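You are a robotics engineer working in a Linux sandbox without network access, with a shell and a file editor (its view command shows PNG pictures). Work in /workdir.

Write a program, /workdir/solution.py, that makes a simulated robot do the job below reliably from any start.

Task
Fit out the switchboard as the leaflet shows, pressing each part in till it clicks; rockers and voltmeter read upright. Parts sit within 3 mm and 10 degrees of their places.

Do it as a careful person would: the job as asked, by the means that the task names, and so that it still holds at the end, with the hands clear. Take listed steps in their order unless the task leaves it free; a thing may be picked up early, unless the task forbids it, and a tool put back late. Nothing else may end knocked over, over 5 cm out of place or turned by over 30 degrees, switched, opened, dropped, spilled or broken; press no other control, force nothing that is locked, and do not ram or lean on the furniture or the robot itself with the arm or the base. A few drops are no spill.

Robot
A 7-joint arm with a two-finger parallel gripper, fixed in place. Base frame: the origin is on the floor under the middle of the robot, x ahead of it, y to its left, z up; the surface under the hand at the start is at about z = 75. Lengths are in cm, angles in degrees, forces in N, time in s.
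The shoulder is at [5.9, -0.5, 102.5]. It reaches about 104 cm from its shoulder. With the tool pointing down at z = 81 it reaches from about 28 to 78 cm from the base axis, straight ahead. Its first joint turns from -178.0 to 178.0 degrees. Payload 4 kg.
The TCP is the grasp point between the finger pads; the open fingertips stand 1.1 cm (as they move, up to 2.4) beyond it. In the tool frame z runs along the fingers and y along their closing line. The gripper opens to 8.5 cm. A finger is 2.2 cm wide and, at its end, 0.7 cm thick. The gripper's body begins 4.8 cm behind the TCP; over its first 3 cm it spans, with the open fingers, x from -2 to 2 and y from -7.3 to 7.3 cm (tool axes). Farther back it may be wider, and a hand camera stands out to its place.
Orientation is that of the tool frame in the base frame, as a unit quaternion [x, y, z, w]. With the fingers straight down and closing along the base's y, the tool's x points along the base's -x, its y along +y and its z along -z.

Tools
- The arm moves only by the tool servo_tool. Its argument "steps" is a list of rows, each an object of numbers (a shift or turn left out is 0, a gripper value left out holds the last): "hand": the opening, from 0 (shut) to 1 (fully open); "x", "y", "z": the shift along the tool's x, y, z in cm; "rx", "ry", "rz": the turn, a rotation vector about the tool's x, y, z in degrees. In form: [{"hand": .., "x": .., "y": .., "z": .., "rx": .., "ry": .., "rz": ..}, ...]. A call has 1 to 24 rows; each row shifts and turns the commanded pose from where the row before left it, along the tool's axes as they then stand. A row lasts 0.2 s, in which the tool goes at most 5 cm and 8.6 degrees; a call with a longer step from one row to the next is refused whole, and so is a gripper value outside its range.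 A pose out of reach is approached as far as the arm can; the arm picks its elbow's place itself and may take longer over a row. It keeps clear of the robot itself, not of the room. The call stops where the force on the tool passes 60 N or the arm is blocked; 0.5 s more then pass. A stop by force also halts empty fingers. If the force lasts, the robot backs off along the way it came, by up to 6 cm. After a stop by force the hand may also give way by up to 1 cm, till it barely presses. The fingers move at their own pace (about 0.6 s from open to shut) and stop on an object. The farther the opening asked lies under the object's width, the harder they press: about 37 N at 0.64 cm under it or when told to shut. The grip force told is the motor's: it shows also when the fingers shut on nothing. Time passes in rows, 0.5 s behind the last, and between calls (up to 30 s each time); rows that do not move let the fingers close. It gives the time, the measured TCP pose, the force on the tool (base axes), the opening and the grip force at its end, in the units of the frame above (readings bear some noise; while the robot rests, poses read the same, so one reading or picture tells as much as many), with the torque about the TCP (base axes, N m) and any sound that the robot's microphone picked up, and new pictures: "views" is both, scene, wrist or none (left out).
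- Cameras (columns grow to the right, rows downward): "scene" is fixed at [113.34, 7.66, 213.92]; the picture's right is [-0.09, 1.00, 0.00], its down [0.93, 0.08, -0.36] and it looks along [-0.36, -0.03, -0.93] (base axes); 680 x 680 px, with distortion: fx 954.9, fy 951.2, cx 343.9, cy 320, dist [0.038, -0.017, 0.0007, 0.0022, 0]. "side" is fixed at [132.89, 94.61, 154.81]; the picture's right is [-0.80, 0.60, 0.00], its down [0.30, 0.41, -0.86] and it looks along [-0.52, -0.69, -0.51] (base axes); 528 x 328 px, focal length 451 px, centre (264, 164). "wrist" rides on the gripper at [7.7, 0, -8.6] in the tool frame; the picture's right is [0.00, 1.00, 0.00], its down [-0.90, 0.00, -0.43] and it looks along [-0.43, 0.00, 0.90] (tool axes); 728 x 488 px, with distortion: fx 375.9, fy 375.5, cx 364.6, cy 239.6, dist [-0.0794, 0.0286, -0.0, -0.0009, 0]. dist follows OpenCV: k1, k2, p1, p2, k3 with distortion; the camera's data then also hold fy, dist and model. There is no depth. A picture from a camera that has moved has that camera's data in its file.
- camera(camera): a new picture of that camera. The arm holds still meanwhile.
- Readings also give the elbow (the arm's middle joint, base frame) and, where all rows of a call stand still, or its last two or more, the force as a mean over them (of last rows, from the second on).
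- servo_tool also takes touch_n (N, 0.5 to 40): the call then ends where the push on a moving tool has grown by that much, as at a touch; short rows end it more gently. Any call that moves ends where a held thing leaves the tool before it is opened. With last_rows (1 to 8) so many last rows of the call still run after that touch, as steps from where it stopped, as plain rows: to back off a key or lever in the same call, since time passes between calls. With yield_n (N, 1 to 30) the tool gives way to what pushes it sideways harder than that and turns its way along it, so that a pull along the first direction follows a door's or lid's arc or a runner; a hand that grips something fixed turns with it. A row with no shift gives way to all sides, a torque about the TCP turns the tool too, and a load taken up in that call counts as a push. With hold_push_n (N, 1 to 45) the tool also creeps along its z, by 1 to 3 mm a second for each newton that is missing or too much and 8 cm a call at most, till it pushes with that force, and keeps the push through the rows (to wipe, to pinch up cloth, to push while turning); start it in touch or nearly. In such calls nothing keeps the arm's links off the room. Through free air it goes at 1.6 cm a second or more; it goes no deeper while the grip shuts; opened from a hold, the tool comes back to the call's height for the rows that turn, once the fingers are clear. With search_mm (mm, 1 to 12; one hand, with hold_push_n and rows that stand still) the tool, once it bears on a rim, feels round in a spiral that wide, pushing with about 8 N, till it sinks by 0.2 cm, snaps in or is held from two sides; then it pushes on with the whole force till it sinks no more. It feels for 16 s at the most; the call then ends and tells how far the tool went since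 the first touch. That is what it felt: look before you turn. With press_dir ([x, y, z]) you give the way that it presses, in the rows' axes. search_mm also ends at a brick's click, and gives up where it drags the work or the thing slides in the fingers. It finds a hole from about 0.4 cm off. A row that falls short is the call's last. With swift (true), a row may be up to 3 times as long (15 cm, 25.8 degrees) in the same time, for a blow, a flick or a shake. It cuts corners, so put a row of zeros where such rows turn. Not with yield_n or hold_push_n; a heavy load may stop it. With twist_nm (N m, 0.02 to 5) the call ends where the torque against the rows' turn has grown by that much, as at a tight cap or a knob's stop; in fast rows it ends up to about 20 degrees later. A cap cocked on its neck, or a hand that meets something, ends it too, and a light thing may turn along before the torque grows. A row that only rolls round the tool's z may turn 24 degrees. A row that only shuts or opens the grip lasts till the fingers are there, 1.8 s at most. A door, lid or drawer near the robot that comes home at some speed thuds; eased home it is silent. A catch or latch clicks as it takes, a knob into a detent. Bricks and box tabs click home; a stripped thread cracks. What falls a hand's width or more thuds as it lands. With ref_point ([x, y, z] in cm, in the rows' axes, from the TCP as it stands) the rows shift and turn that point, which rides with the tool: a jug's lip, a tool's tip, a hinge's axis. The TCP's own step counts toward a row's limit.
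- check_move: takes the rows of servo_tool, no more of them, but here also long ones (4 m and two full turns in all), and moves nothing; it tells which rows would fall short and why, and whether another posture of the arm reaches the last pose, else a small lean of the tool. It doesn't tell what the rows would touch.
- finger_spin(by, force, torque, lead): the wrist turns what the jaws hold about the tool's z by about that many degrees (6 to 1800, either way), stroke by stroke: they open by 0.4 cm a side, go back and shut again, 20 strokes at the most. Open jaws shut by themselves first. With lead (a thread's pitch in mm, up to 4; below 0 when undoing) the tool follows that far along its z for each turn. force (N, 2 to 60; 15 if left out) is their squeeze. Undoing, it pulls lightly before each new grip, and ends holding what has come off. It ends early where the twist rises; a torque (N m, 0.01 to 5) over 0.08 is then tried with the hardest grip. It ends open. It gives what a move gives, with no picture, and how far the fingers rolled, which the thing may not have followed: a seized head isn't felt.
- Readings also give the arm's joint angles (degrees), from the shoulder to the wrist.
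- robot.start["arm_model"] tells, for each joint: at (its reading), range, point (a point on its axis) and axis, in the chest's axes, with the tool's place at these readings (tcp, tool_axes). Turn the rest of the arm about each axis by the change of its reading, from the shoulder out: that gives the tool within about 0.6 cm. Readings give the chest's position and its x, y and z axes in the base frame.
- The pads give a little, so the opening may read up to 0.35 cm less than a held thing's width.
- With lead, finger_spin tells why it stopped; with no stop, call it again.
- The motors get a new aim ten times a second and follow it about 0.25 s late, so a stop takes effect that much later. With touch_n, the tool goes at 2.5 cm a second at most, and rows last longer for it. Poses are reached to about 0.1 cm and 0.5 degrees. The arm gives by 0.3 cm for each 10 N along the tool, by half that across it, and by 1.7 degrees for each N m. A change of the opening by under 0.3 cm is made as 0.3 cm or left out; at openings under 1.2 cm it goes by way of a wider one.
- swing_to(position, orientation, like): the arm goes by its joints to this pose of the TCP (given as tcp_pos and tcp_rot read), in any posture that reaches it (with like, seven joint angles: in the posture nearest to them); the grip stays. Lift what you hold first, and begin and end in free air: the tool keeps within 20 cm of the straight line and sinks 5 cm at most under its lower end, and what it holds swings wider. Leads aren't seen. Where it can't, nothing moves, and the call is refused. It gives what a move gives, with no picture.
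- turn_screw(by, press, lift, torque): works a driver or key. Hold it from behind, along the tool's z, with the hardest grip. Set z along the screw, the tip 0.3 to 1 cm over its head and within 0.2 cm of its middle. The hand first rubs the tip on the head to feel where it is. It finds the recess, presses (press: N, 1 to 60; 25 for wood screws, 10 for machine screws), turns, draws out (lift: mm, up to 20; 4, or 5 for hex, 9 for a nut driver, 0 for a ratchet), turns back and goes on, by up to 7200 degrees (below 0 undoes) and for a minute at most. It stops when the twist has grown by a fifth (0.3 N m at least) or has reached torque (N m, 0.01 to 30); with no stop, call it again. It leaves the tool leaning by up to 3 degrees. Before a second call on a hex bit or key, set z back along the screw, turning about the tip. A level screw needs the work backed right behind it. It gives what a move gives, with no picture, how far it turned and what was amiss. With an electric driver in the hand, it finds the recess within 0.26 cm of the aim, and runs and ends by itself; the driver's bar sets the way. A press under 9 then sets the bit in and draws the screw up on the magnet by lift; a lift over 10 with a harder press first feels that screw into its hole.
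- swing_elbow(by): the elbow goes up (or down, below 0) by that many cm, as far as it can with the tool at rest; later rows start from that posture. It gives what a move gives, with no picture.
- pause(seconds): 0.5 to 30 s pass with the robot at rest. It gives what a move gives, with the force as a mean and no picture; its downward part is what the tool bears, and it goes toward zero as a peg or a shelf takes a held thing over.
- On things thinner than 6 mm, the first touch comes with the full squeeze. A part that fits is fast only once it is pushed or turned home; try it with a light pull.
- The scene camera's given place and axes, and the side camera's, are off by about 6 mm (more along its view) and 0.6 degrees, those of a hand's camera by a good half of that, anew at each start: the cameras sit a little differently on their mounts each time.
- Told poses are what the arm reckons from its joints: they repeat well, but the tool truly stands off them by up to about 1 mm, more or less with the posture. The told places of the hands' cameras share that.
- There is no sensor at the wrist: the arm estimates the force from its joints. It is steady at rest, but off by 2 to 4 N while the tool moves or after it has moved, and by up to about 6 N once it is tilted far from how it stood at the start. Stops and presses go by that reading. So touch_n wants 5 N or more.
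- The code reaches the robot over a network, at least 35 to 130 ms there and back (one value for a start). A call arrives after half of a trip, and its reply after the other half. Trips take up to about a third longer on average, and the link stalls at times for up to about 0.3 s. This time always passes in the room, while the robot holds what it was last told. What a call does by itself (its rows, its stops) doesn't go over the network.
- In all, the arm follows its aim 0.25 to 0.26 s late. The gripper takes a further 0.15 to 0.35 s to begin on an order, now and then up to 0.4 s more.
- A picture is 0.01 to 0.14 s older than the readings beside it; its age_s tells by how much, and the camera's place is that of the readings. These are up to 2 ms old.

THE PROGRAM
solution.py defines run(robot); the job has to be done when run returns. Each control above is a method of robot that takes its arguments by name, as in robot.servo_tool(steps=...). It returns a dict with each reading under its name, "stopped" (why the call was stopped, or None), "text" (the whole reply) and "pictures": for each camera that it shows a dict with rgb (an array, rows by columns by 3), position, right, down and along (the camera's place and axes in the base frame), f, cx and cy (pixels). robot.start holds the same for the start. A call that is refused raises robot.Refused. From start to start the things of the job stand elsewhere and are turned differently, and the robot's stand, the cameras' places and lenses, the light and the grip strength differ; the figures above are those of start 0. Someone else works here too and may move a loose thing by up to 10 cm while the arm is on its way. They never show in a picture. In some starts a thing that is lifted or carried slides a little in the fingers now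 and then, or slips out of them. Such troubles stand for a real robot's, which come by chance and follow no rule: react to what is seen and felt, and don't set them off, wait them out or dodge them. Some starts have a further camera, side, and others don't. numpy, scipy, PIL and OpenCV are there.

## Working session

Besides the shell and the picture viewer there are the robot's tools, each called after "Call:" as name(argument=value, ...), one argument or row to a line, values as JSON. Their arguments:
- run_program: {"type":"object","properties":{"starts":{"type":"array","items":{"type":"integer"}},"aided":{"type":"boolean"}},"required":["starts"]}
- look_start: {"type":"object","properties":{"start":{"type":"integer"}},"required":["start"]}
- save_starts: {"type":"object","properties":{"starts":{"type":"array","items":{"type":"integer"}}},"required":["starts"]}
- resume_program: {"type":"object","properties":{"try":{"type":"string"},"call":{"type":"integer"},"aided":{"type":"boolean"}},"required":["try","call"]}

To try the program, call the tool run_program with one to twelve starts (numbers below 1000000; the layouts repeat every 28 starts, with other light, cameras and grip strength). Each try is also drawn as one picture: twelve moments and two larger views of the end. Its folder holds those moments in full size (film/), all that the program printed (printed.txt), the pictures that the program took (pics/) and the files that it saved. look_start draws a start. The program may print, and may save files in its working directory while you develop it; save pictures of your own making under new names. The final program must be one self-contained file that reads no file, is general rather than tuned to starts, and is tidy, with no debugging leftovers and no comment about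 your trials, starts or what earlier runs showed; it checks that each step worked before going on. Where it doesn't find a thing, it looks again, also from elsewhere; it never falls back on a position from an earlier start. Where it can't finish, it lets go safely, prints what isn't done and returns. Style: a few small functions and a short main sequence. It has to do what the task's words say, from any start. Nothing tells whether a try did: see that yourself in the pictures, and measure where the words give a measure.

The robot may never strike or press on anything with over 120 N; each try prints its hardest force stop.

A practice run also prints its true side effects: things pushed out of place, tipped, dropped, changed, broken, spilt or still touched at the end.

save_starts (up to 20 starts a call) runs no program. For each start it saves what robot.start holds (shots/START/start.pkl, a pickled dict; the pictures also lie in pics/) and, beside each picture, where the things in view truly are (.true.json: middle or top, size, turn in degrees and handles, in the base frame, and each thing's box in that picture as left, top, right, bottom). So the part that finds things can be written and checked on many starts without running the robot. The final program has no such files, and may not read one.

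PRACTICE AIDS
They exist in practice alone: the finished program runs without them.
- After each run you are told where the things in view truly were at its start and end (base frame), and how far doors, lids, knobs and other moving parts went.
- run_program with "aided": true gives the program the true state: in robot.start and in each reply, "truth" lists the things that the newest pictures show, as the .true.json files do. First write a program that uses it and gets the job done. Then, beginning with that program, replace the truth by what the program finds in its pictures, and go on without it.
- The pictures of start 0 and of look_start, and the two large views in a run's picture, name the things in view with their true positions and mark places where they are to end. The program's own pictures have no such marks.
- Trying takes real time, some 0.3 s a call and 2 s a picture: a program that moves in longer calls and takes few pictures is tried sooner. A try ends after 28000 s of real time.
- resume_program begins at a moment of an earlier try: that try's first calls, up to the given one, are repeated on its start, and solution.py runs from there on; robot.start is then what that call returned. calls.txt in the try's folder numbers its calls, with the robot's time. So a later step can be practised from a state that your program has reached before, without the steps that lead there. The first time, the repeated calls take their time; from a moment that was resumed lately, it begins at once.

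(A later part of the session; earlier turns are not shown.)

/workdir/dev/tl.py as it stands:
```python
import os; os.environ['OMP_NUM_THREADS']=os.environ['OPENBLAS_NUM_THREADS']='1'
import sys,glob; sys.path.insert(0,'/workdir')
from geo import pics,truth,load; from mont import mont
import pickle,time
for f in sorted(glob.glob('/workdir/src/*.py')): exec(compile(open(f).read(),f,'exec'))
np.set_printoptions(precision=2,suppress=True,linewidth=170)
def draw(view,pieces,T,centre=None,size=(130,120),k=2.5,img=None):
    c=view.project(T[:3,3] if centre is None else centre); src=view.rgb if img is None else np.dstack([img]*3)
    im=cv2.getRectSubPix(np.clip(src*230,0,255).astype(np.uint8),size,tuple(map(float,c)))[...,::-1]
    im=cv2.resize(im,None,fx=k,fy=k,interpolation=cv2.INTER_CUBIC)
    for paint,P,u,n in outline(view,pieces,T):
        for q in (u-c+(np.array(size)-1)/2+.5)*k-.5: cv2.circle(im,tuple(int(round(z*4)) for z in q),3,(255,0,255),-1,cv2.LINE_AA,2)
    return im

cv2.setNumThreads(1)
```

```bash
cd /workdir; cat src/g_plan.py src/h_arm.py
```

```text
# ---------------------------------------------------------------- planning

HOVER = 3.0    # how far from its end a careful approach begins
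Holds = namedtuple("Holds", "poses widths merits firm")    # each pose is the tool's in the part's frame
Move = namedtuple("Move", "cost hold width opening goal final")


def corner_holds(width):
    """Holds with a corner of each pad on a lying breaker, which leave its foot free to go into a slot."""
    for lean, part_turn, tool_turn in itertools.product((30, 37, 45), *[(np.eye(4), HALF_TURN)] * 2):
        corner = pose([-0.18, 0, 2.2 * math.cos(math.radians(lean)) - 0.1], turn(Y, -90 - lean))
        yield part_turn @ corner @ pose([-1.1, 0, -fingertip(width)]) @ tool_turn, width, 0.3, False


@lru_cache(maxsize=None)
def holds(kind):
    """All the ways in which the fingers can sit on a part."""
    rows = list(corner_holds(2.0)) if kind == "breaker" else []
    for grip in one_of(kind).grips:
        middle = grip.zone.mean(0)
        for y, tilt in itertools.product((grip.axis, -grip.axis), np.arange(0, 360, 7.5)):
            z = turn(y, tilt) @ (X if y[2] else -Z)
            R = np.column_stack([np.cross(y, z), y, z])
            across, _, along = ((grip.zone - middle) @ R).T
            for bite, aside in itertools.product((-0.15, 0.05, 0.3, 0.55, 0.8, 1.1), (0, -0.5, 0.5)):
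                share = np.mean((abs(across - aside) < 1.1) & (along < bite))
                if share > 0.33:
                    hold = pose(middle + R @ [aside, 0, bite - fingertip(grip.width)], R)
                    merit = min(share, 3 * share - 1.24) - 0.3 * abs(aside) - 0.04 * norm(middle[:2])
                    rows.append((hold, grip.width, merit, grip.firm))
    return Holds(*map(np.array, zip(*rows)))


def tilt_of(tools):
    return np.degrees(np.arccos(np.clip(-tools[..., 2, 2], -1, 1)))


def strain(tools):
    """A penalty for poses that twist the wrist or stretch the arm; infinite if they can't be come down to."""
    stack = tools.reshape(-1, 4, 4)
    above = pose(HOVER * Z) @ stack
    cost = 0.04 * np.maximum(stretch(above) - 68, 0) + abs(joint_angles(stack)[:, [4, 6]]).sum(1) / 1500
    return np.where(within_reach(stack) & within_reach(above), cost, np.inf).reshape(tools.shape[:-2])


def raised(tool, by):
    """The tool lifted, as nearly straight up as the pads can slide."""
    return shifted(tool, by * unit(Z - tool[2, 1] * tool[:3, 1]))


def crowding(room, tool, width, opening):
    """A penalty for gripping or letting go close to other things; infinite if the hand would touch them."""
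    shut, apart = hand_points(round(width, 1)), hand_points(round(opening, 1))
    points = [apply(tool, shut), *[apply(raised(tool, by), apart) for by in (0, 1.2, HOVER)],
              arm_points(joint_angles(tool[None])[0])]
    clear = room.clearance(np.vstack(points), 0.7)
    return 1.2 * (0.7 - clear) if clear > 0.12 else math.inf


def approach(room, tool, width):
    """The penalty for taking a part at this pose, and the opening to come down with."""
    roomy = crowding(room, tool, width, width + 1.5)
    if roomy < 0.3:
        return roomy, width + 1.5
    return min((roomy, width + 1.5), (crowding(room, tool, width, width + 0.8) + 0.3, width + 0.8))


def best_first(poses, merits, penalty, apart=10):
    """Costs and indices, by falling merit less penalty, of poses that are turned some degrees apart.

    The longer the search takes, the sooner it settles for one.
    """
    merits, judged = merits.copy(), []
    for tried in range(3000):
        index = merits.argmax()
        if judged and min(judged)[0] <= tried / 1500 - merits[index]:
            yield min(judged)
            alike = (poses[:, :3, :3] * poses[min(judged)[1], :3, :3]).sum((1, 2)) > 1 + 2 * math.cos(math.radians(apart))
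            merits[alike], judged = -np.inf, [(cost, i) for cost, i in judged if not alike[i]]
        elif merits[index] == -np.inf:
            return
        else:
            cost, merits[index] = penalty(index) - merits[index], -np.inf
            if cost < math.inf:
                judged.append((cost, index))


def pickings(room, part, where):
    """The merit of each hold where the part now is, and a function for its penalty and opening."""
    options = holds(part.kind)
    tools, merits = where @ options.poses, np.full(len(options.poses), -np.inf)
    steep = tilt_of(tools) < 62
    merits[steep] = options.merits[steep] - strain(tools[steep]) - (tilt_of(tools[steep]) / 70) ** 3
    return merits, lru_cache(maxsize=None)(lambda i: approach(room, tools[i], options.widths[i]))


def cheapest(moves):
    return min(filter(None, moves), key=lambda move: move.cost, default=None)


def seats(bench, part):
    """Costs and poses in which the part can be pressed in. A cover that is far off has to be brought in aslant."""
    leans = (0, 5, -5, 10, -10) if part.kind == "cover" else (0,)
    for spin, lean in itertools.product(part.spins, leans):
        backward = part.kind == "breaker" and spin == 180    # the leaflet shows its button toward the rockers
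        yield 1.5 * backward + 0.3 * abs(lean), bench.seat(part, spin) @ pose(axes=turn(X, lean))


def seating(room, part, choices, final):
    """A function that gives the best way to take the part from a pose and put it in a hole: home if final, else loosely."""
    options, (extras, goals) = holds(part.kind), map(np.array, zip(*choices))
    tilts, costs = tilt_of(options.poses), np.full((len(options.poses), len(goals)), np.inf)
    fit = options.firm & (tilts < 31) if final else tilts < 65
    costs[fit] = extras + strain(goals @ options.poses[fit, None]) + 0.012 * tilts[fit, None]
    goals, short = goals[costs.argmin(1)], pose(0.3 * Z * (not final))
    placing = lru_cache(maxsize=None)(
        lambda i: crowding(room, short @ goals[i] @ options.poses[i], options.widths[i], options.widths[i] + 0.8))

    def move_from(where):
        merits, picking = pickings(room, part, where)
        ranked = best_first(options.poses, merits - costs.min(1), lambda i: placing(i) + (placing(i) < math.inf and picking(i)[0]))
        return next((Move(cost, options.poses[i], options.widths[i], picking(i)[1], goals[i], final) for cost, i in ranked), None)

    return move_from


def resting_places(bench, room, part, start, hold, width, up):
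    """Costs and poses, handiest first, in which the part held at `start` can be let go with `up` pointing up."""
    attitude = pose(axes=facing(up).T) @ pose(-part.middle)
    attitude[2, 3] -= apply(attitude, part.corners)[:, 2].min()
    spots = bench.spots
    for other in bench.others(part):
        spots = spots[norm(spots[:, :3] - other.centre, axis=1) > 7.5]
    goals = np.tile([pose(axes=turn(Z, yaw)) @ attitude for yaw in range(0, 360, 15)], (len(spots), 1, 1))
    spots = spots.repeat(24, 0)
    goals[:, :3, 3] += spots[:, :3]
    tools, places = goals @ hold, spots[:, :2]
    merits = (np.minimum(spots[:, 3], 20) / 25 - strain(tools) - abs(joint_angles(tools) - joint_angles(start[None])).max(1) / 300
              - norm(places - start[:2, 3], axis=1) / 70 - norm(places - bench.case[:2, 3], axis=1) / 140
              - np.maximum(norm(places - SHOULDER[:2], axis=1) - 66, 0) / 20)
    merits[norm(tools[:, :2, 3] - HAND * tools[:, :2, 2] - bench.case[:2, 3], axis=1) > 55] = -np.inf    # the wrist stays over the table

    def penalty(index):
        corners = apply(goals[index], part.corners)
        free = np.ptp(bench.floor(corners, 1)) == 0 and room.clearance(corners + Z) > 0.9
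        return crowding(room, tools[index], width, width + 1.2) if free else math.inf

    return ((cost, goals[index]) for cost, index in best_first(goals, merits, penalty, 50))


def move_to_rest(bench, room, part, where, ups, next_move, hold_count, place_count):
    """The best way to set the part down with one of `ups` pointing up, counting in the `next_move` from there."""
    options, (merits, picking), ups = holds(part.kind), pickings(room, part, where), np.array(ups)
    level = abs(options.poses[:, :3, 1] @ ups.T)
    tilts = np.degrees(np.arccos(np.clip(-options.poses[:, :3, 2] @ ups.T, -1, 1)))
    costs = np.where((level < 0.2) & (tilts < 72), level + (tilts / 70) ** 3, np.inf)
    ups, moves = ups[costs.argmin(1)], []

    def penalty(i):
        lowest = (apply(options.poses[i], hand_points(round(options.widths[i], 1))) @ ups[i]).min()
        clear = lowest - (part.corners @ ups[i]).min()
        return picking(i)[0] + max(0, 0.8 - clear) if clear > 0.25 else math.inf

    for tried, (cost, i) in enumerate(best_first(options.poses, merits - costs.min(1), penalty), 1):
        hold, width = options.poses[i], options.widths[i]
        places = itertools.islice(resting_places(bench, room, part, where @ hold, hold, width, ups[i]), 7)
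        moves += itertools.islice((Move(cost + effort + then.cost, hold, width, picking(i)[1], goal, False)
                                   for effort, goal in places if (then := next_move(goal))), place_count)
        if tried >= hold_count * (1 if moves else 2):
            break
    return cheapest(moves)


def plan(bench, part):
    """The next move: into the seat; else upright onto a free spot, or a breaker into a slot; else onto its side."""
    room = bench.room(part)
    seat_it = seating(room, part, seats(bench, part), True)
    slots = [slot for slot in (part.slot, bench.seat(part)) if slot is not None and part.kind == "breaker"]
    slot_it = [seating(room, part, [(0, slot @ spin)], False) for slot in slots for spin in (np.eye(4), HALF_TURN)]

    def stand_it(where, hold_count=2):
        if slots:
            return cheapest(move_from(where) for move_from in slot_it)
        return move_to_rest(bench, room, part, where, [Z], seat_it, hold_count, 1)

    return ((part.readable and seat_it(part.where)) or stand_it(part.where, 4)
            or (part.lying and move_to_rest(bench, room, part, part.where, part.lying, stand_it, 2, 4)))


def viewpoint(room, target, distance, yaw=0):
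    """A free pose of the tool with its camera over the target, looking down as nearly as the arm allows."""
    for tilt, swing in itertools.product((25, 33, 41, 49, 57, 12, 0), (0, 30, -30, 60, -60)):
        camera = pose(target, pointing_down(azimuth(target) + yaw + swing, tilt)) @ pose(axes=HAND_CAMERA[:3, :3])
        tool = camera @ pose([-0.13 * distance, 0, -distance]) @ inv(HAND_CAMERA)
        q = joints(tool)
        if q is not None and stretch(tool) < LONGEST - 1 and room.clearance(body_points(q, 8.5)) > 1.5:
            return tool
    return None


def body_points(q, gap, load=()):
    return np.vstack([apply(tool_pose(q), np.vstack([hand_points(round(gap, 1)), *load])), arm_points(q)])


def lifted(tool, height):
    """The tool at no less than this height, drawn in as far as the arm's reach needs."""
    tool = shifted(tool, max(height - tool[2, 3], 0) * Z)
    while stretch(tool) > LONGEST - 0.01:
        tool = shifted(tool, -0.3 * turn(Z, azimuth(tool[:3, 3])) @ X)
    return tool


def route(room, start, end, gap, load):
    """Poses that lead from start to end: up, across by the joints no higher than needed, and down."""
    def at_height(tool, height):
        return lifted(shifted(tool, (height - tool[2, 3]) * Z), height)

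    def free(tool):
        q = joints(tool, slack=8)
        return q is not None and room.clearance(body_points(q, gap, load)) > 1

    ends = joint_angles(np.array([start, end]))
    tools = [tool_pose(q) for q in np.linspace(*ends, 2 + int(np.ptp(ends, axis=0).max() / 3))]
    heights = np.array([next((height for height in np.arange(lowest, 128) if free(at_height(tool, height))), np.inf)
                        for tool, lowest in zip(tools, np.linspace(start[2, 3], end[2, 3], len(tools)))])
    if np.isinf(heights).any():
        return None
    steps = abs(np.subtract.outer(*[np.arange(len(tools))] * 2))
    slope = max(1.5, 2 * abs(end[2, 3] - start[2, 3]) / len(tools))
    raises = (heights - slope * np.maximum(steps - 1, 0)).max(1)
    return [at_height(tool, height) for tool, height in zip(tools, raises)] + [end]


# ---------------------------------------------------------------- moving and looking

class Setback(Exception):
    """A step did not work out."""


def stops_along(start, path, step):
    """Poses along a path, evenly spaced and no farther apart than one row may go."""
    poses, lengths = [start, *path], [0]
    for a, b in zip(poses, poses[1:]):
        way = inv(a) @ b
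        lengths.append(lengths[-1] + max(norm(way[:3, 3]) / step, norm(rotation_vector(way[:3, :3])) / 7.5, 1e-6))
    for length in np.linspace(0, lengths[-1], 1 + math.ceil(lengths[-1]))[1:]:
        k = min(np.searchsorted(lengths, length), len(path))
        way, share = inv(poses[k - 1]) @ poses[k], (length - lengths[k - 1]) / (lengths[k] - lengths[k - 1])
        yield poses[k - 1] @ pose(share * way[:3, 3], turn(rotation_vector(way[:3, :3]), share))


def row(a, b):
    way = inv(a) @ b
    return dict(zip(("x", "y", "z", "rx", "ry", "rz"), map(float, [*way[:3, 3], *rotation_vector(way[:3, :3])])))


class Arm:
    """The robot, its latest readings and how its two cameras truly sit."""

    def __init__(self, robot):
        self.robot, self.reply = robot, robot.start
        self.mounts = {"wrist": np.eye(4), "scene": np.eye(4)}
        self.hold, self.load = None, []    # the tool's pose on the held part, and that part's corners in the tool frame
        self.clicked = False

    @property
    def tool(self):
        return pose(self.reply["tcp_pos"], Rotation.from_quat(self.reply["tcp_rot"]).as_matrix())

    @property
    def gap(self):
        return float(np.clip(self.reply["finger_gap"], 0, 8.5))

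    def servo(self, steps, **options):
        self.reply = self.robot.servo_tool(steps=steps, **options)
        for sound in re.findall(r"\b(snap|pop)\b", self.reply["text"]):
            self.clicked = sound == "snap"

    def grip(self, gap):
        self.servo([{"hand": float(np.clip(gap / 8.5, 0, 1))}])

    def follow(self, path, step=4.2, rest=0, **options):
        """Go through the poses with the elbow up, and rest for some rows; False if the arm was stopped."""
        stops = [self.tool, *stops_along(self.tool, path, step)]
        rows = [row(a, b) for a, b in zip(stops, stops[1:])]
        for first in range(0, len(rows), 12):
            self.servo(rows[first:first + 12] + [{}] * rest * (first + 12 >= len(rows)), **options)
            if self.reply["stopped"]:
                return False
            if not options and self.reply["elbow"][2] < limbs(joint_angles(self.tool[None])[0])[1][2, 3] - 2:
                self.reply = self.robot.swing_elbow(by=30)
        return True

    def unwind(self, q):
        """From whatever posture it starts in, bring the arm to these joint angles."""
        self.follow([lifted(self.tool, 113)])
        start, roll = joint_angles(self.tool[None])[0], self.reply["joint angles"][6]
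        start[6] = roll + wrap(start[6] - roll)
        self.follow([tool_pose(between) for between in np.linspace(start, q, 40)])
        with suppress(self.robot.Refused):
            self.reply = self.robot.swing_to(position=self.reply["tcp_pos"], orientation=self.reply["tcp_rot"], like=q.tolist())

    def go(self, bench, end, held=None):
        """Travel to a pose, well above the parts and round the leaflet."""
        path = route(bench.room(held, floor=PANEL + 0.5), self.tool, end, self.gap, self.load)
        if path is None:
            raise Setback("no free way")
        if not self.follow(path, rest=2):
            raise Setback(f"stopped on the way: {self.reply['stopped']}")

    def feel_to(self, above, end):
        """Line up above a pose and go gently to it, or till something bears; returns how far short the tool is."""
        path = [above, end]
        for _ in range(4):
            before = self.tool
            arrived = self.follow(path, step=0.5, touch_n=7)
            short, path = norm(self.tool[:3, 3] - end[:3, 3]), [end]
            if arrived or short < 0.3 or norm(self.tool[:3, 3] - before[:3, 3]) < 0.3:
                break
        return short

    def press(self, force, **search):
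        """Bear straight down with a force; a search circles by some millimetres while it is on a rim."""
        self.servo([{}] * 5, hold_push_n=force, press_dir=(self.tool[:3, :3].T @ -Z).tolist(), **search)

    def view(self, camera="wrist"):
        view = View(self.robot.camera(camera=camera)["pictures"][camera], self.mounts[camera])
        hide_robot(view, camera, self.tool, self.gap, np.array(self.reply["elbow"]))
        return view


def hide_robot(view, camera, tool, gap, elbow):
    """Mark the parts of a picture that the robot itself fills."""
    if camera == "wrist":
        view.free[round(0.9 * len(view.free)):] = 0
        for half, line in finger_links(gap):
            view.cover(view.free, apply(tool, [(x, y, z) for x in (-half, half) for y, z in line]), 0, 4)
        return
    cube, wrist = slab(11, 11, -5.5, 5.5), tool[:3, 3] - HAND * tool[:3, 2]
    view.cover(view.free, apply(tool, hand_points(8.5)), 0, 12)
    for a, b in ((SHOULDER, elbow), (elbow, wrist)):
        view.cover(view.free, np.vstack([a + cube, b + cube]), 0, 12)
```

```bash
cd /workdir; cat src/i_job.py; cat dev/tail.py dev/drop.py
```

```text
# ---------------------------------------------------------------- the job

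def across(point):
    """The level direction at right angles to the arm's reach toward a point."""
    return turn(Z, azimuth(point)) @ Y


def look(arm, bench, targets, distance, yaws=(0, 0, 0, 0), held=None):
    """Hand-camera pictures from above each of the targets that the arm can get over."""
    views = []
    if held is None and arm.gap < 8:
        arm.grip(8.5)
    for target, yaw in zip(targets, yaws):
        tool = viewpoint(bench.room(held), target, distance, yaw)
        if tool is not None:
            arm.go(bench, tool, held)
            views.append(arm.view())
            for corners in arm.load:
                views[-1].cover(views[-1].free, apply(arm.tool, corners), 0, 10)
    return views


def look_over(arm, bench, centre, distance, held=None, yaw=0):
    """Two pictures of a spot from either side of it, the nearer side first."""
    sides = [centre + side * (3 + 0.13 * distance) * turn(Z, yaw) @ across(centre) for side in (-1, 1)]
    return look(arm, bench, sorted(sides, key=lambda p: norm(p - arm.tool[:3, 3])), distance, (yaw, yaw), held)


def parking(bearing):
    """Joint angles that put the hand high up and near the base, out of the scene camera's way."""
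    return np.array([bearing, 0, 0, 72, 0, 105, 0], float)


def survey_bench(arm, bench):
    """Find the case and the leaflet in a scene picture that also shows the boards, from a parked arm."""
    bearing = azimuth(arm.tool[:3, 3])
    for aside in (0, 35, -35):
        arm.unwind(parking(bearing + aside))
        scene = arm.view("scene")
        case = find_case(scene)
        leaflet = find_leaflet(scene, case.pose) if case.score > 0.45 else Fit(0, None)
        if leaflet.score > 0.45 and len(list(find_boards(scene, case.pose))) > 1:
            bench.case, bench.leaflet = case.pose, leaflet.pose
            return scene
    raise Setback("the case, the leaflet or a board was not found")


def measure_case(arm, bench, scene):
    """Measure the case and the hand camera's offset from four sides, and square the scene camera with them."""
    centre = bench.case[:3, 3] - 3 * turn(Z, azimuth(bench.case[:3, 3])) @ X
    views = look(arm, bench, [centre + side * across(centre) for side in (0, -7, 7, 0)], 25, (50, 0, 0, -50))
    rough = best_fit(views, CASE, [shifted(bench.case, offset) for offset in face((-1.5, -1.5, 0), (1.5, 1.5, 0))[::6]],
                     ON_TABLE, (24, 16, 10, 6, 3))
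    case, arm.mounts["wrist"] = calibrate(views, rough.pose)
    if support(views, CASE, case) < 0.5:
        raise Setback("the case could not be measured")
    correction = case @ inv(bench.case)
    bench.case, bench.leaflet, scene.camera = case, correction @ bench.leaflet, correction @ scene.camera
    arm.mounts["scene"] = inv(scene.told) @ scene.camera


def measure_boards(arm, bench, scene):
    """Measure each board from above, and take stock of the parts on and round it."""
    looks = [(look_over(arm, bench, rough[:3, 3] + 1.5 * Z, 32), rough) for rough in find_boards(scene, bench.case)]
    bench.boards = [fit.pose for views, rough in looks if views and (fit := fit_board(views, rough)).score > 0.35]
    if len(bench.boards) < 2:
        raise Setback("the boards could not be measured")
    bench.holder = find_holder([view for views, _ in looks for view in views], bench.boards)
    bench.spots = find_spots(scene, bench)
    for views, rough in looks:
        update_parts(bench, views, rough[:3, 3], 44)


def sweep(arm, bench, part, spot):
    """Whether the part shows within 20 cm of a spot."""
    views = look_over(arm, bench, np.array([*spot[:2], BOARD_TOP + 1.5]), 32)
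    return any(part in update_parts(bench, views, spot, 44, part, on_case) for on_case in (False, True))


def look_closely(arm, bench, part):
    """Pictures that fix the part's pose, taken over where it is thought to be; None if it is not there."""
    for _ in range(3):
        centre = part.centre
        if part.kind == "cover":
            views = look(arm, bench, apply(part.where, [(-9, 0, 0), (0, -4, 3), (0, 4, 3), (9, 0, 0)]), 23)
        else:
            views = look_over(arm, bench, centre, 19.5, yaw=(0, 50, -50)[part.setbacks % 3])
        if part not in update_parts(bench, views, centre, 22, part, on_case=centre[2] > PANEL - 0.5):
            return None
        if norm(part.centre - centre) < 3:
            read_way_up(views, part)
            return views
    return None


def leads(arm, bench, part):
    """Spots at which to search for a part: where it was, what the scene camera suggests, then all over the table."""
    last, spots = bench.case[:3, 3], bench.spots[:, :3]
    if part.where is not None:
        last, part.where = part.centre, None
        yield last
    arm.go(bench, tool_pose(parking(azimuth(bench.case[:3, 3]))))
    scene = arm.view("scene")
    fits = [fit for on_case, size in ((False, 120), (True, 32))
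            for fit in sightings(bench, [scene], part, bench.case[:3, 3], size, on_case)]
    for spot in [fit.pose[:3, 3] for fit in sorted(fits, key=lambda fit: -fit.score)[:3]]:
        if norm(spots - spot, axis=1).min() < 17 and all(norm(other.centre - spot) > 2.5 for other in bench.others(part)):
            yield spot
    while len(spots):
        spot = spots[norm(spots - last, axis=1).argmin()]
        spots = spots[norm(spots - spot, axis=1) > 22]
        yield spot


def locate(arm, bench, part):
    """Fresh close pictures of the part, wherever it has got to."""
    views = part.where is not None and look_closely(arm, bench, part)
    for spot in () if views else leads(arm, bench, part):
        views = sweep(arm, bench, part, spot) and look_closely(arm, bench, part)
        if views:
            break
        part.where = None
    if not views:
        raise Setback("it was not found")
    return views


def pick(arm, bench, part, move, views):
    """Take the part as planned, after a last look from just above it, and lift it."""
    arm.grip(move.opening)
    arm.go(bench, raised(part.where @ move.hold, HOVER), held=part)
    last = arm.view()
    note("hover", bench=bench, part=part, views=views + [last], move=move)
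    if support([last], part.head if bench.in_hole(part, part.where) else part.pieces, part.where, 8) < 0.2:
        raise Setback("it has moved")
    part.where = settle(bench, views + [last], part, part.where, (4, 3, 2)).pose
    note("refit", bench=bench, part=part, views=views + [last], move=move)
    if part.kind == "breaker" and part.slot is None and part.where[2, 2] > 0.9999 and bench.in_holder(part.where[:3, 3]):
        part.slot = part.where
    tool = part.where @ move.hold
    if arm.feel_to(raised(tool, HOVER - 0.5), tool) > 0.4:
        raise Setback("the fingers met something")
    arm.grip(0)
    if abs(arm.gap - move.width) > 0.6:
        raise Setback(f"the grip is {arm.gap:.1f} cm wide")
    arm.hold, arm.load, arm.clicked = move.hold, [apply(inv(move.hold), part.corners)], False
    arm.follow([shifted(arm.tool, HOVER * Z)], step=1.5)
    check_grip(arm, bench, part, move)


def check_grip(arm, bench, part, move):
    """If the part has slipped out, it is next looked for under the hand."""
    if arm.reply["stopped"]:
        arm.grip(0)
    if arm.gap < max(move.width - 0.8, 0.25):
        held = arm.tool @ inv(arm.hold)
        arm.load, part.where = [], shifted(held, bench.landings(part, held)[-1] * Z)
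        raise Setback("it slipped out")


def carry(arm, bench, part, move, goal):
    """Bring the part over a goal, and return a picture from there."""
    try:
        arm.go(bench, shifted(goal @ arm.hold, HOVER * Z), held=part)
    finally:
        check_grip(arm, bench, part, move)
    view = arm.view()
    note("carried", bench=bench, part=part, views=[view], move=move, hold=arm.hold)
    view.cover(view.free, apply(arm.tool, arm.load[0]), 0, 10)
    return view


def let_go(arm, part, opening, where):
    arm.grip(opening)
    arm.load, part.where, part.seated = [], where, arm.clicked
    arm.follow([raised(arm.tool, HOVER)], step=1.5)


def feel_into(arm, home, search):
    """Lower the held part into a hole, circling if it bears on the rim; returns how far short the tool is."""
    arm.feel_to(shifted(home, (HOVER - 0.5) * Z), shifted(home, 0.3 * Z))
    arm.press(9)
    if arm.tool[2, 3] > home[2, 3] + 0.55 and not arm.clicked:
        arm.press(10, search_mm=search)
    return arm.tool[2, 3] - home[2, 3]


def set_down(arm, bench, part, move, goal):
    carry(arm, bench, part, move, goal)
    tool = goal @ arm.hold
    if bench.in_hole(part, goal):
        down = feel_into(arm, tool, 4) < 0.7
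        arm.press(3)
    else:
        down = arm.feel_to(shifted(tool, (HOVER - 0.5) * Z), shifted(tool, -0.1 * Z)) < 1.2
    check_grip(arm, bench, part, move)
    if not down:
        bench.spots = bench.spots[norm(bench.spots[:, :3] - goal[:3, 3], axis=1) > 10]
        raise Setback("it could not be set down there")
    let_go(arm, part, move.width + (0.8 if bench.in_hole(part, goal) else 1.2), goal)


def follow_case(arm, bench, part, view):
    """Whether the case is still where it was; if not, it is found again from higher up."""
    shape = bench.case_shape()
    if support([view], shape, bench.case, 8) > 0.3:
        return True
    views = look_over(arm, bench, bench.case[:3, 3], 34, part)
    fit = best_fit(views, shape, [find_case(view, shape).pose for view in views], ON_TABLE)
    if fit.score < 0.35:
        raise Setback("the case was not found again")
    bench.move_case(fit.pose)
    return False


def push_on_top(arm, bench, part):
    """Press a part that sits loosely in its seat with the shut fingertips."""
    top = apply(part.where, part.pieces[-1][1].mean(0))
    tools = [pose(top, pointing_down(azimuth(top), tilt)) @ pose(-fingertip(0) * Z) for tilt in range(0, 41, 5)]
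    tool = min(tools, key=lambda tool: strain(tool) + 0.02 * tilt_of(tool))
    arm.go(bench, shifted(tool, HOVER * Z))
    arm.grip(0)
    arm.feel_to(shifted(tool, (HOVER - 0.5) * Z), tool)
    arm.press(30)
    arm.press(4)
    arm.follow([shifted(arm.tool, HOVER * Z)], step=1.5)
    part.seated = arm.clicked


def press_in(arm, bench, part, move):
    """Feel the part into its seat and push till it clicks and stays."""
    seat = inv(bench.case) @ move.goal
    if not follow_case(arm, bench, part, carry(arm, bench, part, move, move.goal)):
        carry(arm, bench, part, move, bench.case @ seat)
    home = bench.case @ seat @ arm.hold
    for force, search in ((26, 3), (33, 5)):
        if feel_into(arm, home, search) < 1.2:
            arm.press(force)
        arm.press(4)
        if arm.clicked or (part.kind == "cover" and arm.tool[2, 3] < home[2, 3] + 0.55):
            let_go(arm, part, move.width + 0.8, bench.seat(part, heading(seat[:3, 0])))
            return part.seated or push_on_top(arm, bench, part)
        arm.grip(0)
        check_grip(arm, bench, part, move)
        arm.follow([shifted(arm.tool, (home[2, 3] + HOVER - arm.tool[2, 3]) * Z)], step=0.5, rest=2)
    raise Setback("it did not click")


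def recover(arm, bench, part, move):
    """After a setback, end with empty fingers in free air; what is held is put down safely, at worst where it was."""
    if arm.load:
        arm.follow([lifted(arm.tool, PANEL + 7)], step=1.5)
        ups = sorted([Z] + part.lying, key=lambda up: up @ arm.hold[:3, 2])[:2]
        places = (goal for up in ups * 2 for _, goal in itertools.islice(
            resting_places(bench, bench.room(part), part, arm.tool, arm.hold, move.width, up), 1))
        for goal in itertools.chain([part.where] if part.kind == "breaker" else [], places, [part.where]):
            with suppress(Setback):
                return set_down(arm, bench, part, move, goal)
            if not arm.load:
                break
    arm.grip(max(arm.gap + 1, move.opening if move else 0))
    arm.load = []
    arm.follow([lifted(arm.tool, PANEL + 7)], step=1.5)


def install(arm, bench, part):
    """Find the part, take it and move it on, as often as it takes to get it seated."""
    for _ in range(12):
        move = None
        try:
            views = locate(arm, bench, part)
            move = plan(bench, part)
            if not move:
                raise Setback("there is no way to take it")
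            pick(arm, bench, part, move, views)
            if move.final:
                press_in(arm, bench, part, move)
            else:
                set_down(arm, bench, part, move, move.goal)
        except Setback as setback:
            print(f"{part.name}: {setback}")
            part.setbacks += 1
            recover(arm, bench, part, move)
        if part.seated or part.setbacks > 6:
            break
    return part.seated


def run(robot):
    arm, bench = Arm(robot), Bench(leaflet_parts())
    try:
        scene = survey_bench(arm, bench)
        measure_case(arm, bench, scene)
        measure_boards(arm, bench, scene)
        for part in bench.parts:
            if not install(arm, bench, part):
                break
        arm.follow([lifted(arm.tool, PANEL + 16)])
    except Setback as setback:
        print(setback)
    left = [part.name for part in bench.parts if not part.seated]
    print("Not fitted: " + ", ".join(left) if left else "All parts are fitted.")


# ================================================================ development only
import copy, pickle, time, traceback, re
np.set_printoptions(precision=2, suppress=True, linewidth=170)
LOG, PICS, TRACE, STATE = [], [], [], {"t": 0, "truth": []}
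TN = {'voltmeter': 'round voltmeter', 'outlet': 'black power outlet', 'cap': 'red outlet cap', 'cover': 'clear breaker cover'}


def say(*a):
    TRACE.append(f"{STATE['t']:6.1f} " + " ".join(map(str, a)))


class Spy:
    def __init__(self, robot):
        self.robot, self.start, self.Refused, self.n = robot, robot.start, robot.Refused, 0

    def __getattr__(self, name):
        def call(**k):
            try:
                r = getattr(self.robot, name)(**k)
            except self.Refused as e:
                say("REFUSED", name, e)
                raise
            self.n += 1
            STATE["t"] = r.get("clock", STATE["t"])
            STATE["last"] = r
            heard = re.findall(r"heard: [^\n]*|the tool went[^\n]*", r["text"])
            opts = {a: b for a, b in k.items() if a not in ("steps", "press_dir", "position", "like", "orientation")}
            if name != "camera":
                say(f"   #{self.n} {name} n={len(k.get('steps', []))} {opts or ''} p={np.array(r['tcp_pos'])} F={np.array(r['contact_force']).round(1)} gap={r['finger_gap']} el={r['elbow'][2]:.0f} j3={r['joint angles'][2]:.0f} j7={r['joint angles'][6]:.0f}",
                    *heard, (r["stopped"] or "")[:110])
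            return r
        return call


_view = Arm.view


def dev_view(self, camera="wrist"):
    v = _view(self, camera)
    r = STATE["last"]
    p = dict(r["pictures"][camera])
    p["rgb"] = cv2.imencode(".png", np.asarray(p["rgb"]))[1]
    p.update(tool=self.tool, gap=self.gap, truth=r.get("truth", []), mount=self.mounts[camera], kind=camera, elbow=self.reply["elbow"],
             t=STATE["t"], call=self.robot.n)
    v.index, v.truth, v.tool = len(PICS), p["truth"], self.tool
    PICS.append(p)
    return v


Arm.view = dev_view


def off(part, T, views):
    ts = [t for v in views[::-1] for t in v.truth if t["name"] == TN.get(part.name, part.name)]
    if T is None or not ts:
        return "?"
    c = apply(T, part.middle)
    t = min(ts, key=lambda t: norm(c - t["centre"]))
    return f"{c - t['centre']} tilt {angle(T[:3, 2], Z):.0f}/{t['tilt']} yaw {heading(T[:3, 0]):.0f}/{t['yaw']:.0f}"


def snapshot(bench):
    return dict(case=bench.case, leaflet=bench.leaflet, holder=bench.holder, boards=bench.boards, spots=bench.spots,
                parts=[(p.where, p.readable, p.seated, p.slot) for p in bench.parts])


def note(tag, bench, part, views, **k):
    if "move" in k:
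        k["move"] = tuple(k["move"])
    LOG.append(dict(tag=tag, bench=snapshot(bench), part=bench.parts.index(part) if part else None, views=[v.index for v in views], t=STATE["t"], **k))
    if tag == "hover":
        say("hover", len(LOG) - 1, f"sup {support(views[-1:], part.head if bench.in_hole(part, part.where) else part.pieces, part.where, 8):.2f}", off(part, part.where, views))
    if tag == "refit":
        say("refit", len(LOG) - 1, off(part, part.where, views))
    if tag == "carried":
        T = views[0].tool @ inv(k["hold"])
        say("carried", len(LOG) - 1, f"sup {support(views, part.pieces, T, 8):.2f} case {support(views, bench.case_shape(), bench.case, 8):.2f}", off(part, T, views))


_update, _plan, _run, _recover = update_parts, plan, run, recover


def update_parts(bench, views, centre, size, wanted=None, on_case=False):
    note("update", bench, wanted, views, centre=centre, size=size, on_case=on_case)
    t0 = time.process_time()
    seen = _update(bench, views, centre, size, wanted, on_case)
    say("update", len(LOG) - 1, wanted and wanted.name, f"size {size} cpu {time.process_time() - t0:.1f}", "seen" if wanted in seen else "NOT SEEN" if wanted else [p.name for p in seen],
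        off(wanted, wanted.where, views) if wanted else "")
    return seen


def plan(bench, part):
    note("plan", bench, part, [])
    t0 = time.process_time()
    m = _plan(bench, part)
    if m:
        a, b = part.where @ m.hold, m.goal @ m.hold
        say("PLAN", len(LOG) - 1, part.name, f"{'seat' if m.final else 'mat'} {'XYZ'[abs(m.hold[:3, 1]).argmax()]} w{m.width:.1f}+{m.opening - m.width:.1f} tilt {tilt_of(a):.0f}>{tilt_of(b):.0f}",
            f"readable {part.readable} tip {apply(m.hold, [0, 0, fingertip(m.width)])} pick {a[:3, 3]} place {b[:3, 3]} cpu {time.process_time() - t0:.1f}")
    return m


def recover(arm, bench, part, *a):
    say("SETBACK", part.name, traceback.format_exc().strip().splitlines()[-1])
    return _recover(arm, bench, part, *a)


def run(robot):
    try:
        _run(Spy(robot))
    except Exception:
        print(traceback.format_exc()[-900:])
    finally:
        print("t", STATE["t"], "pics", len(PICS))
        open("trace.txt", "w").write("\n".join(TRACE) + "\n")
        pickle.dump((LOG, PICS), open("log.pkl", "wb"))


# ---- fault injection: let parts fall early in a carry
import random
DROPS, _servo, _carry, _leads = {}, Arm.servo, carry, leads
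RNG = random.Random()


def carry(arm, bench, part, move, goal):
    if not DROPS:
        RNG.seed(int(abs(bench.case[0, 3]) * 1e6))
        DROPS["x"] = 0
    n = DROPS.get(part, 0)
    if n < 2 and RNG.random() < ({"cover": 0.9, "voltmeter": 0.7, "outlet": 0.5, "cap": 0.6}.get(part.kind, 0.35) if n == 0 else 0.3):
        DROPS[part] = n + 1
        STATE["drop"] = RNG.randrange(0, 8)
        STATE["dropped"] = part
    return _carry(arm, bench, part, move, goal)


def dev_servo(self, steps, **options):
    k = STATE.pop("drop", None)
    if k is None:
        return _servo(self, steps, **options)
    k = min(k, len(steps) - 1)
    steps = [dict(s) for s in steps[:k + 3]]
    steps[k]["hand"] = min(1, (self.gap + 1.2) / 8.5)
    _servo(self, steps, **options)
    _servo(self, [{}] * 3)
    self.reply = dict(self.reply, stopped="injected drop")
    say("INJECTED", STATE["dropped"].name)


Arm.servo = dev_servo


def leads(arm, bench, part):
    return itertools.islice(_leads(arm, bench, part), 6)


_install = install


def install(arm, bench, part):
    if not _install(arm, bench, part):
        print("FAILED", part.name)
        say("FAILED", part.name)
        part.where = None
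        if part.kind == "outlet":
            bench.parts[2].seat = (5, ROUND_ROW, 0)
    return True


def print(*a, _print=print):
    if "slipped" not in str(a[0]):
        _print(*a)
```

```bash
cd /workdir; cat dev/ed.py dev/lg.py dev/t15.py dev/t13.py dev/show.py; ls runs
```

```text
def sub(f,a,b):
    f='/workdir/src/'+[x for x in __import__('os').listdir('/workdir/src') if x.startswith(f)][0]
    s=open(f).read(); assert s.count(a)==1,(f,a,s.count(a)); open(f,'w').write(s.replace(a,b))


def cut(f,a,b,new):
    f='/workdir/src/'+[x for x in __import__('os').listdir('/workdir/src') if x.startswith(f)][0]
    s=open(f).read(); i=s.index(a); j=s.index(b,i) if b else len(s); open(f,'w').write(s[:i]+new+s[j:])
exec(open('/workdir/dev/tl.py').read())
TN={'voltmeter':'round voltmeter','outlet':'black power outlet','cap':'red outlet cap','cover':'clear breaker cover'}
def openlog(run):
    return pickle.load(open(f'/workdir/runs/{run}/log.pkl','rb'))
def mkview(p):
    q=dict(p); q['rgb']=cv2.imdecode(p['rgb'],1); v=View(q,p['mount']); hide_robot(v,p['kind'],p['tool'],p['gap'],np.array(p['elbow'])); v.truth,v.tool,v.gap=p['truth'],p['tool'],p['gap']; return v
def mkb(e):
    d=e['bench']; b=Bench(leaflet_parts(),d['case'],d['leaflet'],d['holder'],d['boards'],d['spots'])
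    for p,(w,r,s,*x) in zip(b.parts,d["parts"]): p.where,p.readable,p.seated,p.slot=w,r,s,(x or [None])[0]
    return b
def true_of(part,T,views):
    ts=[t for v in views[::-1] for t in v.truth if t['name']==TN.get(part.name,part.name)]
    return min(ts,key=lambda t:norm(apply(T,part.middle)-t['centre'])) if ts else None
_openlog=openlog
def openlog(run):
    L,P=_openlog(run)
    if L and isinstance(L[0]['bench']['boards'][0],tuple):    # older logs: refit the boards
        f=f'/tmp/boards_{run}.pkl'
        if not os.path.exists(f):
            vs=[[mkview(P[i]) for i in L[k]['views']] for k in (0,1)]
            boards=[fit_board(v,T).pose for v,(T,_) in zip(vs,L[0]['bench']['boards'])]
            pickle.dump((boards,find_holder(vs[0]+vs[1],boards)),open(f,'wb'))
        boards,holder=pickle.load(open(f,'rb'))
        for e in L: e['bench'].update(boards=boards,holder=holder)
    return L,P
# replay of close looks after drops:  t15.py TAG [kinds] ; prints the bad ones
exec(open('/workdir/dev/lg.py').read())
def cases(run):
    L,P=openlog(run); tr=open(f'runs/{run}/trace.txt').read().splitlines(); out=[]; count={}; on=None
    for l in tr:
        w=l.split()
        if w[1]=='INJECTED' or 'slipped' in l: on=True; n=0
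        if w[1]=='carried': on=None
        if on and w[1]=='update' and 'size 22' in l:
            n+=1
            if n<=4: out.append(int(w[2]))
    return L,P,out
def one(run):
    L,P,ks=cases(run); out={}
    for k in ks:
        e=L[k]; b=mkb(e); part=b.parts[e['part']]; part.setbacks=1
        if kinds and part.kind not in kinds: continue
        views=[mkview(P[i]) for i in e['views']]
        if 'prep' in globals(): prep(b,run,L,P)
        seated=[p.centre for p in b.parts if p.seated]
        ts=[t for v in views for t in v.truth if t['name']==TN.get(part.name,part.name) and all(norm(np.array(t['centre'])-c)>0.7 for c in seated)]
        there=[t for t in ts if in_sight(views,np.array(t['centre'])) and (abs(np.array(t['centre'])-e['centre'])[:2]<11).all()]
        t0=time.process_time(); seen=update_parts(b,views,e['centre'],e['size'],part,e['on_case']); dt=time.process_time()-t0
        if part not in seen: out[run[4:],k]=(part.name,there and (there[0]['tilt'],apply(inv(b.case),there[0]['centre']).round(1).tolist()),None,dt); continue
        t=min(ts,key=lambda t:norm(part.centre-t['centre'])) if ts else None
        out[run[4:],k]=(part.name,t and (t['tilt'],apply(inv(b.case),t['centre']).round(1).tolist()),(norm(part.centre-t['centre']) if t else 9,abs(angle(part.where[:3,2],Z)-t['tilt']) if t else 99,support(views,part.head if b.in_hole(part,part.where) else part.pieces,part.where)),dt)
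    return out
if os.path.exists('/workdir/dev/prep.py'): exec(open('/workdir/dev/prep.py').read())
if __name__=='__main__':
    kinds=[a for a in sys.argv[2:] if not a[0].isdigit()]; import multiprocessing as mp; out={}
    runs=[r for r in sorted(os.listdir('runs')) if r.startswith(tuple(sys.argv[1].split(',')))]
    with mp.Pool(2) as p:
        for o in p.imap(one,runs): out.update(o)
    nb=[0,0]
    for k,r in out.items():
        if (r[1] if r[2] is None else r[2][0]>0.35 or r[2][1]>10): print(*k,r[0],r[1],'miss' if r[2] is None else 'WRONG %.2f %.0f %.2f'%r[2]); nb[r[2] is not None]+=1
    print(len(out),'missed',nb[0],'wrong',nb[1],'cpu',np.mean([r[3] for r in out.values()]))
# regression replay of close looks: t13.py TAG RUN... [kinds]  -> /tmp/reg_TAG.pkl ;  t13.py cmp A B
exec(open('/workdir/dev/lg.py').read())
def one(run):
    L,P=openlog(run); out={}
    for k,e in enumerate(L):
        if e['tag']!='update' or e['part'] is None: continue
        b=mkb(e); part=b.parts[e['part']]
        if kinds and part.kind not in kinds: continue
        views=[mkview(P[i]) for i in e['views']]
        there=[t for v in views for t in v.truth if t['name']==TN.get(part.name,part.name) and in_sight(views,np.array(t['centre'])) and (abs(np.array(t['centre'])-e['centre'])[:2]<e['size']/2).all()]
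        if not there and e['size']!=22 and k%5: continue
        seen=update_parts(b,views,e['centre'],e['size'],part,e['on_case'])
        if part not in seen: out[run,k]=(part.name,bool(there),None); continue
        t=true_of(part,part.where,views)
        out[run,k]=(part.name,bool(there),(norm(part.centre-t['centre']) if t else 9,abs(angle(part.where[:3,2],Z)-t['tilt']) if t else 99,support(views,part.head if b.in_hole(part,part.where) else part.pieces,part.where)))
    return out
if sys.argv[1]=='cmp':
    A,B=[pickle.load(open(f'/tmp/reg_{t}.pkl','rb')) for t in sys.argv[2:4]]
    f=lambda r:'miss' if r[2] is None else '%.2f %.0f %.2f'%r[2]
    for k in B:
        a,b=A.get(k),B[k]
        if a is None: continue
        bad=lambda r:(r[1] if r[2] is None else r[2][0]>0.3 or r[2][1]>8)
        if bad(a) or bad(b): print(k,a[0],'|',f(a),'|',f(b))
    for R in (A,B):
        x=np.array([R[k][2] for k in B if k in A and R[k][2]]); print(len(x),'err',np.percentile(x[:,0],[50,90,99]),'sup',np.percentile(x[:,2],[1,10,50]))
else:
    runs=[a for a in sys.argv[2:] if a[0].isdigit()]; kinds=[a for a in sys.argv[2:] if not a[0].isdigit()]
    import multiprocessing as mp
    out={}
    with mp.Pool(2) as p:
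        for o in p.imap_unordered(one,runs): out.update(o)
    pickle.dump(out,open(f'/tmp/reg_{sys.argv[1]}.pkl','wb'))
"""show.py OUT RUN:logindex[:view] ... crops round the part with its outline, plus a paint map"""
exec(open('/workdir/dev/lg.py').read())
def crop(im,c,r=90,s=2):
    x,y=int(c[0]),int(c[1]); im=cv2.copyMakeBorder(im,r+400,r+400,r+400,r+400,0); x=np.clip(x,-300,1000); y=np.clip(y,-300,800)
    return cv2.resize(im[y+400:y+400+2*r,x+400:x+400+2*r],None,fx=s,fy=s,interpolation=cv2.INTER_CUBIC)
cols=[]
for a in sys.argv[3:]:
    run,k,*w=a.split(':'); L,P=openlog(run); e=L[int(k)]; b=mkb(e); part=b.parts[e['part']]
    for i in ([e['views'][int(w[0])]] if w else e['views']):
        v=mkview(P[i]); ts=[t for t in v.truth if t['name']==TN.get(part.name,part.name)]
        c=v.project(ts[0]['centre'] if ts else part.centre); raw=cv2.imdecode(P[i]['rgb'],1)[...,::-1]
        pm=np.dstack([(np.clip(v.paint(sys.argv[2]),0,1)*255).astype(np.uint8)]*3)
        if part.where is not None:
            for paint,pts,px,n in outline(v,part.pieces,part.where):
                for p in px.round().astype(int): cv2.circle(pm,tuple(map(int,p)),1,(0,0,255),-1)
        cols.append(np.vstack([crop(np.ascontiguousarray(raw),c,80),crop(pm,c,80)]))
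cv2.imwrite(sys.argv[1],np.hstack(cols))
003_start0
004_start0
005_start4
006_start11
006_start13
006_start24
006_start27
006_start5
006_start6
009_start0
009_start11
009_start5
010_start11
011_start11
012_start0
012_start14
012_start18
013_start0
014_start14
014_start5
014_start6
015_start10
015_start11
015_start12
015_start13
015_start15
015_start17
015_start19
015_start20
015_start22
015_start24
015_start27
015_start9
016_start17
017_start24
018_start29
018_start30
018_start31
018_start32
018_start35
018_start36
018_start44
018_start46
018_start49
018_start51
018_start53
018_start54
021_start30
022_start56
022_start59
022_start60
022_start63
022_start64
022_start73
022_start79
022_start82
```

```bash
cd /workdir; cat dev/tl.py; cat dev/prep.py 2>/dev/null; time python3 dev/t15.py 022
```

```text
import os; os.environ['OMP_NUM_THREADS']=os.environ['OPENBLAS_NUM_THREADS']='1'
import sys,glob; sys.path.insert(0,'/workdir')
from geo import pics,truth,load; from mont import mont
import pickle,time
for f in sorted(glob.glob('/workdir/src/*.py')): exec(compile(open(f).read(),f,'exec'))
np.set_printoptions(precision=2,suppress=True,linewidth=170)
def draw(view,pieces,T,centre=None,size=(130,120),k=2.5,img=None):
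    c=view.project(T[:3,3] if centre is None else centre); src=view.rgb if img is None else np.dstack([img]*3)
    im=cv2.getRectSubPix(np.clip(src*230,0,255).astype(np.uint8),size,tuple(map(float,c)))[...,::-1]
    im=cv2.resize(im,None,fx=k,fy=k,interpolation=cv2.INTER_CUBIC)
    for paint,P,u,n in outline(view,pieces,T):
        for q in (u-c+(np.array(size)-1)/2+.5)*k-.5: cv2.circle(im,tuple(int(round(z*4)) for z in q),3,(255,0,255),-1,cv2.LINE_AA,2)
    return im

cv2.setNumThreads(1)
start56 134 orange breaker (90, [-8.7, 12.0, -3.7]) WRONG 20.12 90 0.42
start56 135 orange breaker (90, [-8.7, 12.0, -3.7]) WRONG 21.31 90 0.35
start56 155 red breaker (90, [-4.9, 13.4, -3.7]) WRONG 15.60 45 0.49
start56 156 red breaker (90, [-4.9, 13.4, -3.7]) WRONG 15.72 69 0.41
start56 191 cover (101, [-13.3, 19.6, -0.3]) miss
start56 194 cover (101, [-13.3, 19.6, -0.3]) WRONG 1.40 101 0.38
start56 198 cover (102, [-13.0, 19.5, -0.2]) WRONG 1.52 102 0.34
start56 202 cover (104, [-12.6, 19.3, -0.2]) WRONG 1.51 104 0.37
start59 12 outlet (0, [-22.8, 22.6, -2.5]) WRONG 0.22 16 0.63
start59 114 orange breaker (0, [32.5, 8.8, -1.5]) WRONG 8.74 0 0.30
start59 115 orange breaker (0, [32.5, 8.8, -1.5]) WRONG 8.76 0 0.14
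start60 123 orange breaker (90, [4.9, -20.7, -3.7]) WRONG 20.69 0 0.41
start60 124 orange breaker (90, [4.9, -20.7, -3.7]) WRONG 21.27 0 0.31
start60 126 orange breaker (90, [4.9, -20.7, -3.7]) WRONG 20.93 90 0.29
start60 130 orange breaker (90, [4.9, -20.7, -3.7]) WRONG 20.99 90 0.28
start60 175 cover (90, [25.7, 9.9, -1.2]) WRONG 0.66 50 0.68
start60 176 cover (90, [25.7, 9.9, -1.2]) miss
start63 131 cover (180, [35.0, 18.1, -1.7]) WRONG 0.11 180 0.63
start63 132 cover (180, [35.0, 18.1, -1.7]) WRONG 0.06 180 0.78
start63 142 cover (166, [-15.7, -3.5, 1.0]) WRONG 0.24 152 0.72
start63 143 cover (166, [-15.7, -3.5, 1.0]) WRONG 0.22 152 0.72
start64 137 orange breaker (90, [-0.2, -12.8, -3.7]) WRONG 1.01 47 0.50
start64 141 orange breaker (90, [-0.2, -12.8, -3.7]) WRONG 1.53 53 0.45
start64 156 red breaker (90, [3.1, -13.5, -3.7]) miss
start64 193 blue breaker (90, [5.2, -23.3, -1.2]) WRONG 1.29 90 0.22
start64 197 blue breaker (90, [5.2, -23.3, -1.2]) WRONG 0.92 90 0.27
start64 201 blue breaker (90, [5.3, -23.3, -1.2]) WRONG 1.01 90 0.26
start73 144 orange breaker (19, [22.7, 3.2, -0.9]) WRONG 14.98 12 0.42
start73 148 orange breaker (19, [22.7, 3.2, -0.9]) WRONG 0.63 19 0.37
start73 149 orange breaker (19, [22.7, 3.2, -0.9]) WRONG 0.57 19 0.32
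start73 166 orange breaker (90, [9.3, -3.3, 0.3]) WRONG 0.83 47 0.53
start73 205 cover (90, [25.0, 8.4, -1.2]) WRONG 1.15 90 0.27
start73 209 cover (90, [25.0, 8.1, -1.2]) WRONG 1.12 90 0.31
start73 213 cover (90, [25.0, 7.8, -1.2]) WRONG 1.12 90 0.33
start73 217 cover (90, [24.9, 7.6, -1.2]) WRONG 1.04 90 0.34
start82 170 cover (90, [12.4, -27.5, -1.2]) WRONG 0.74 58 0.61
187 missed 3 wrong 33 cpu 1.3125599665614973
real	2m27.843s
user	4m20.918s
sys	0m1.347s
```

```bash
cd /workdir; python3 dev/show.py v/a1.png orange 022_start64:137 022_start73:166 022_start73:148; python3 dev/show.py v/a2.png orange 022_start56:134 022_start60:123 022_start59:114;  python3 dev/show.py v/a3.png blue 022_start64:193; python3 dev/show.py v/a4.png red 022_start64:156 022_start56:155; python3 -c "
import cv2,numpy as np
a=[cv2.imread(f'v/a{i}.png') for i in (1,2,3,4)]
c=np.hstack(a[2:]); w=max(x.shape[1] for x in (a[0],a[1],c))
p=lambda x: cv2.copyMakeBorder(x,0,0,0,w-x.shape[1],0)
cv2.imwrite('v/a.png',cv2.resize(np.vstack([p(a[0]),p(a[1]),p(c)]),None,fx=0.75,fy=0.75,interpolation=cv2.INTER_AREA))"
```

```text
(no output)
```

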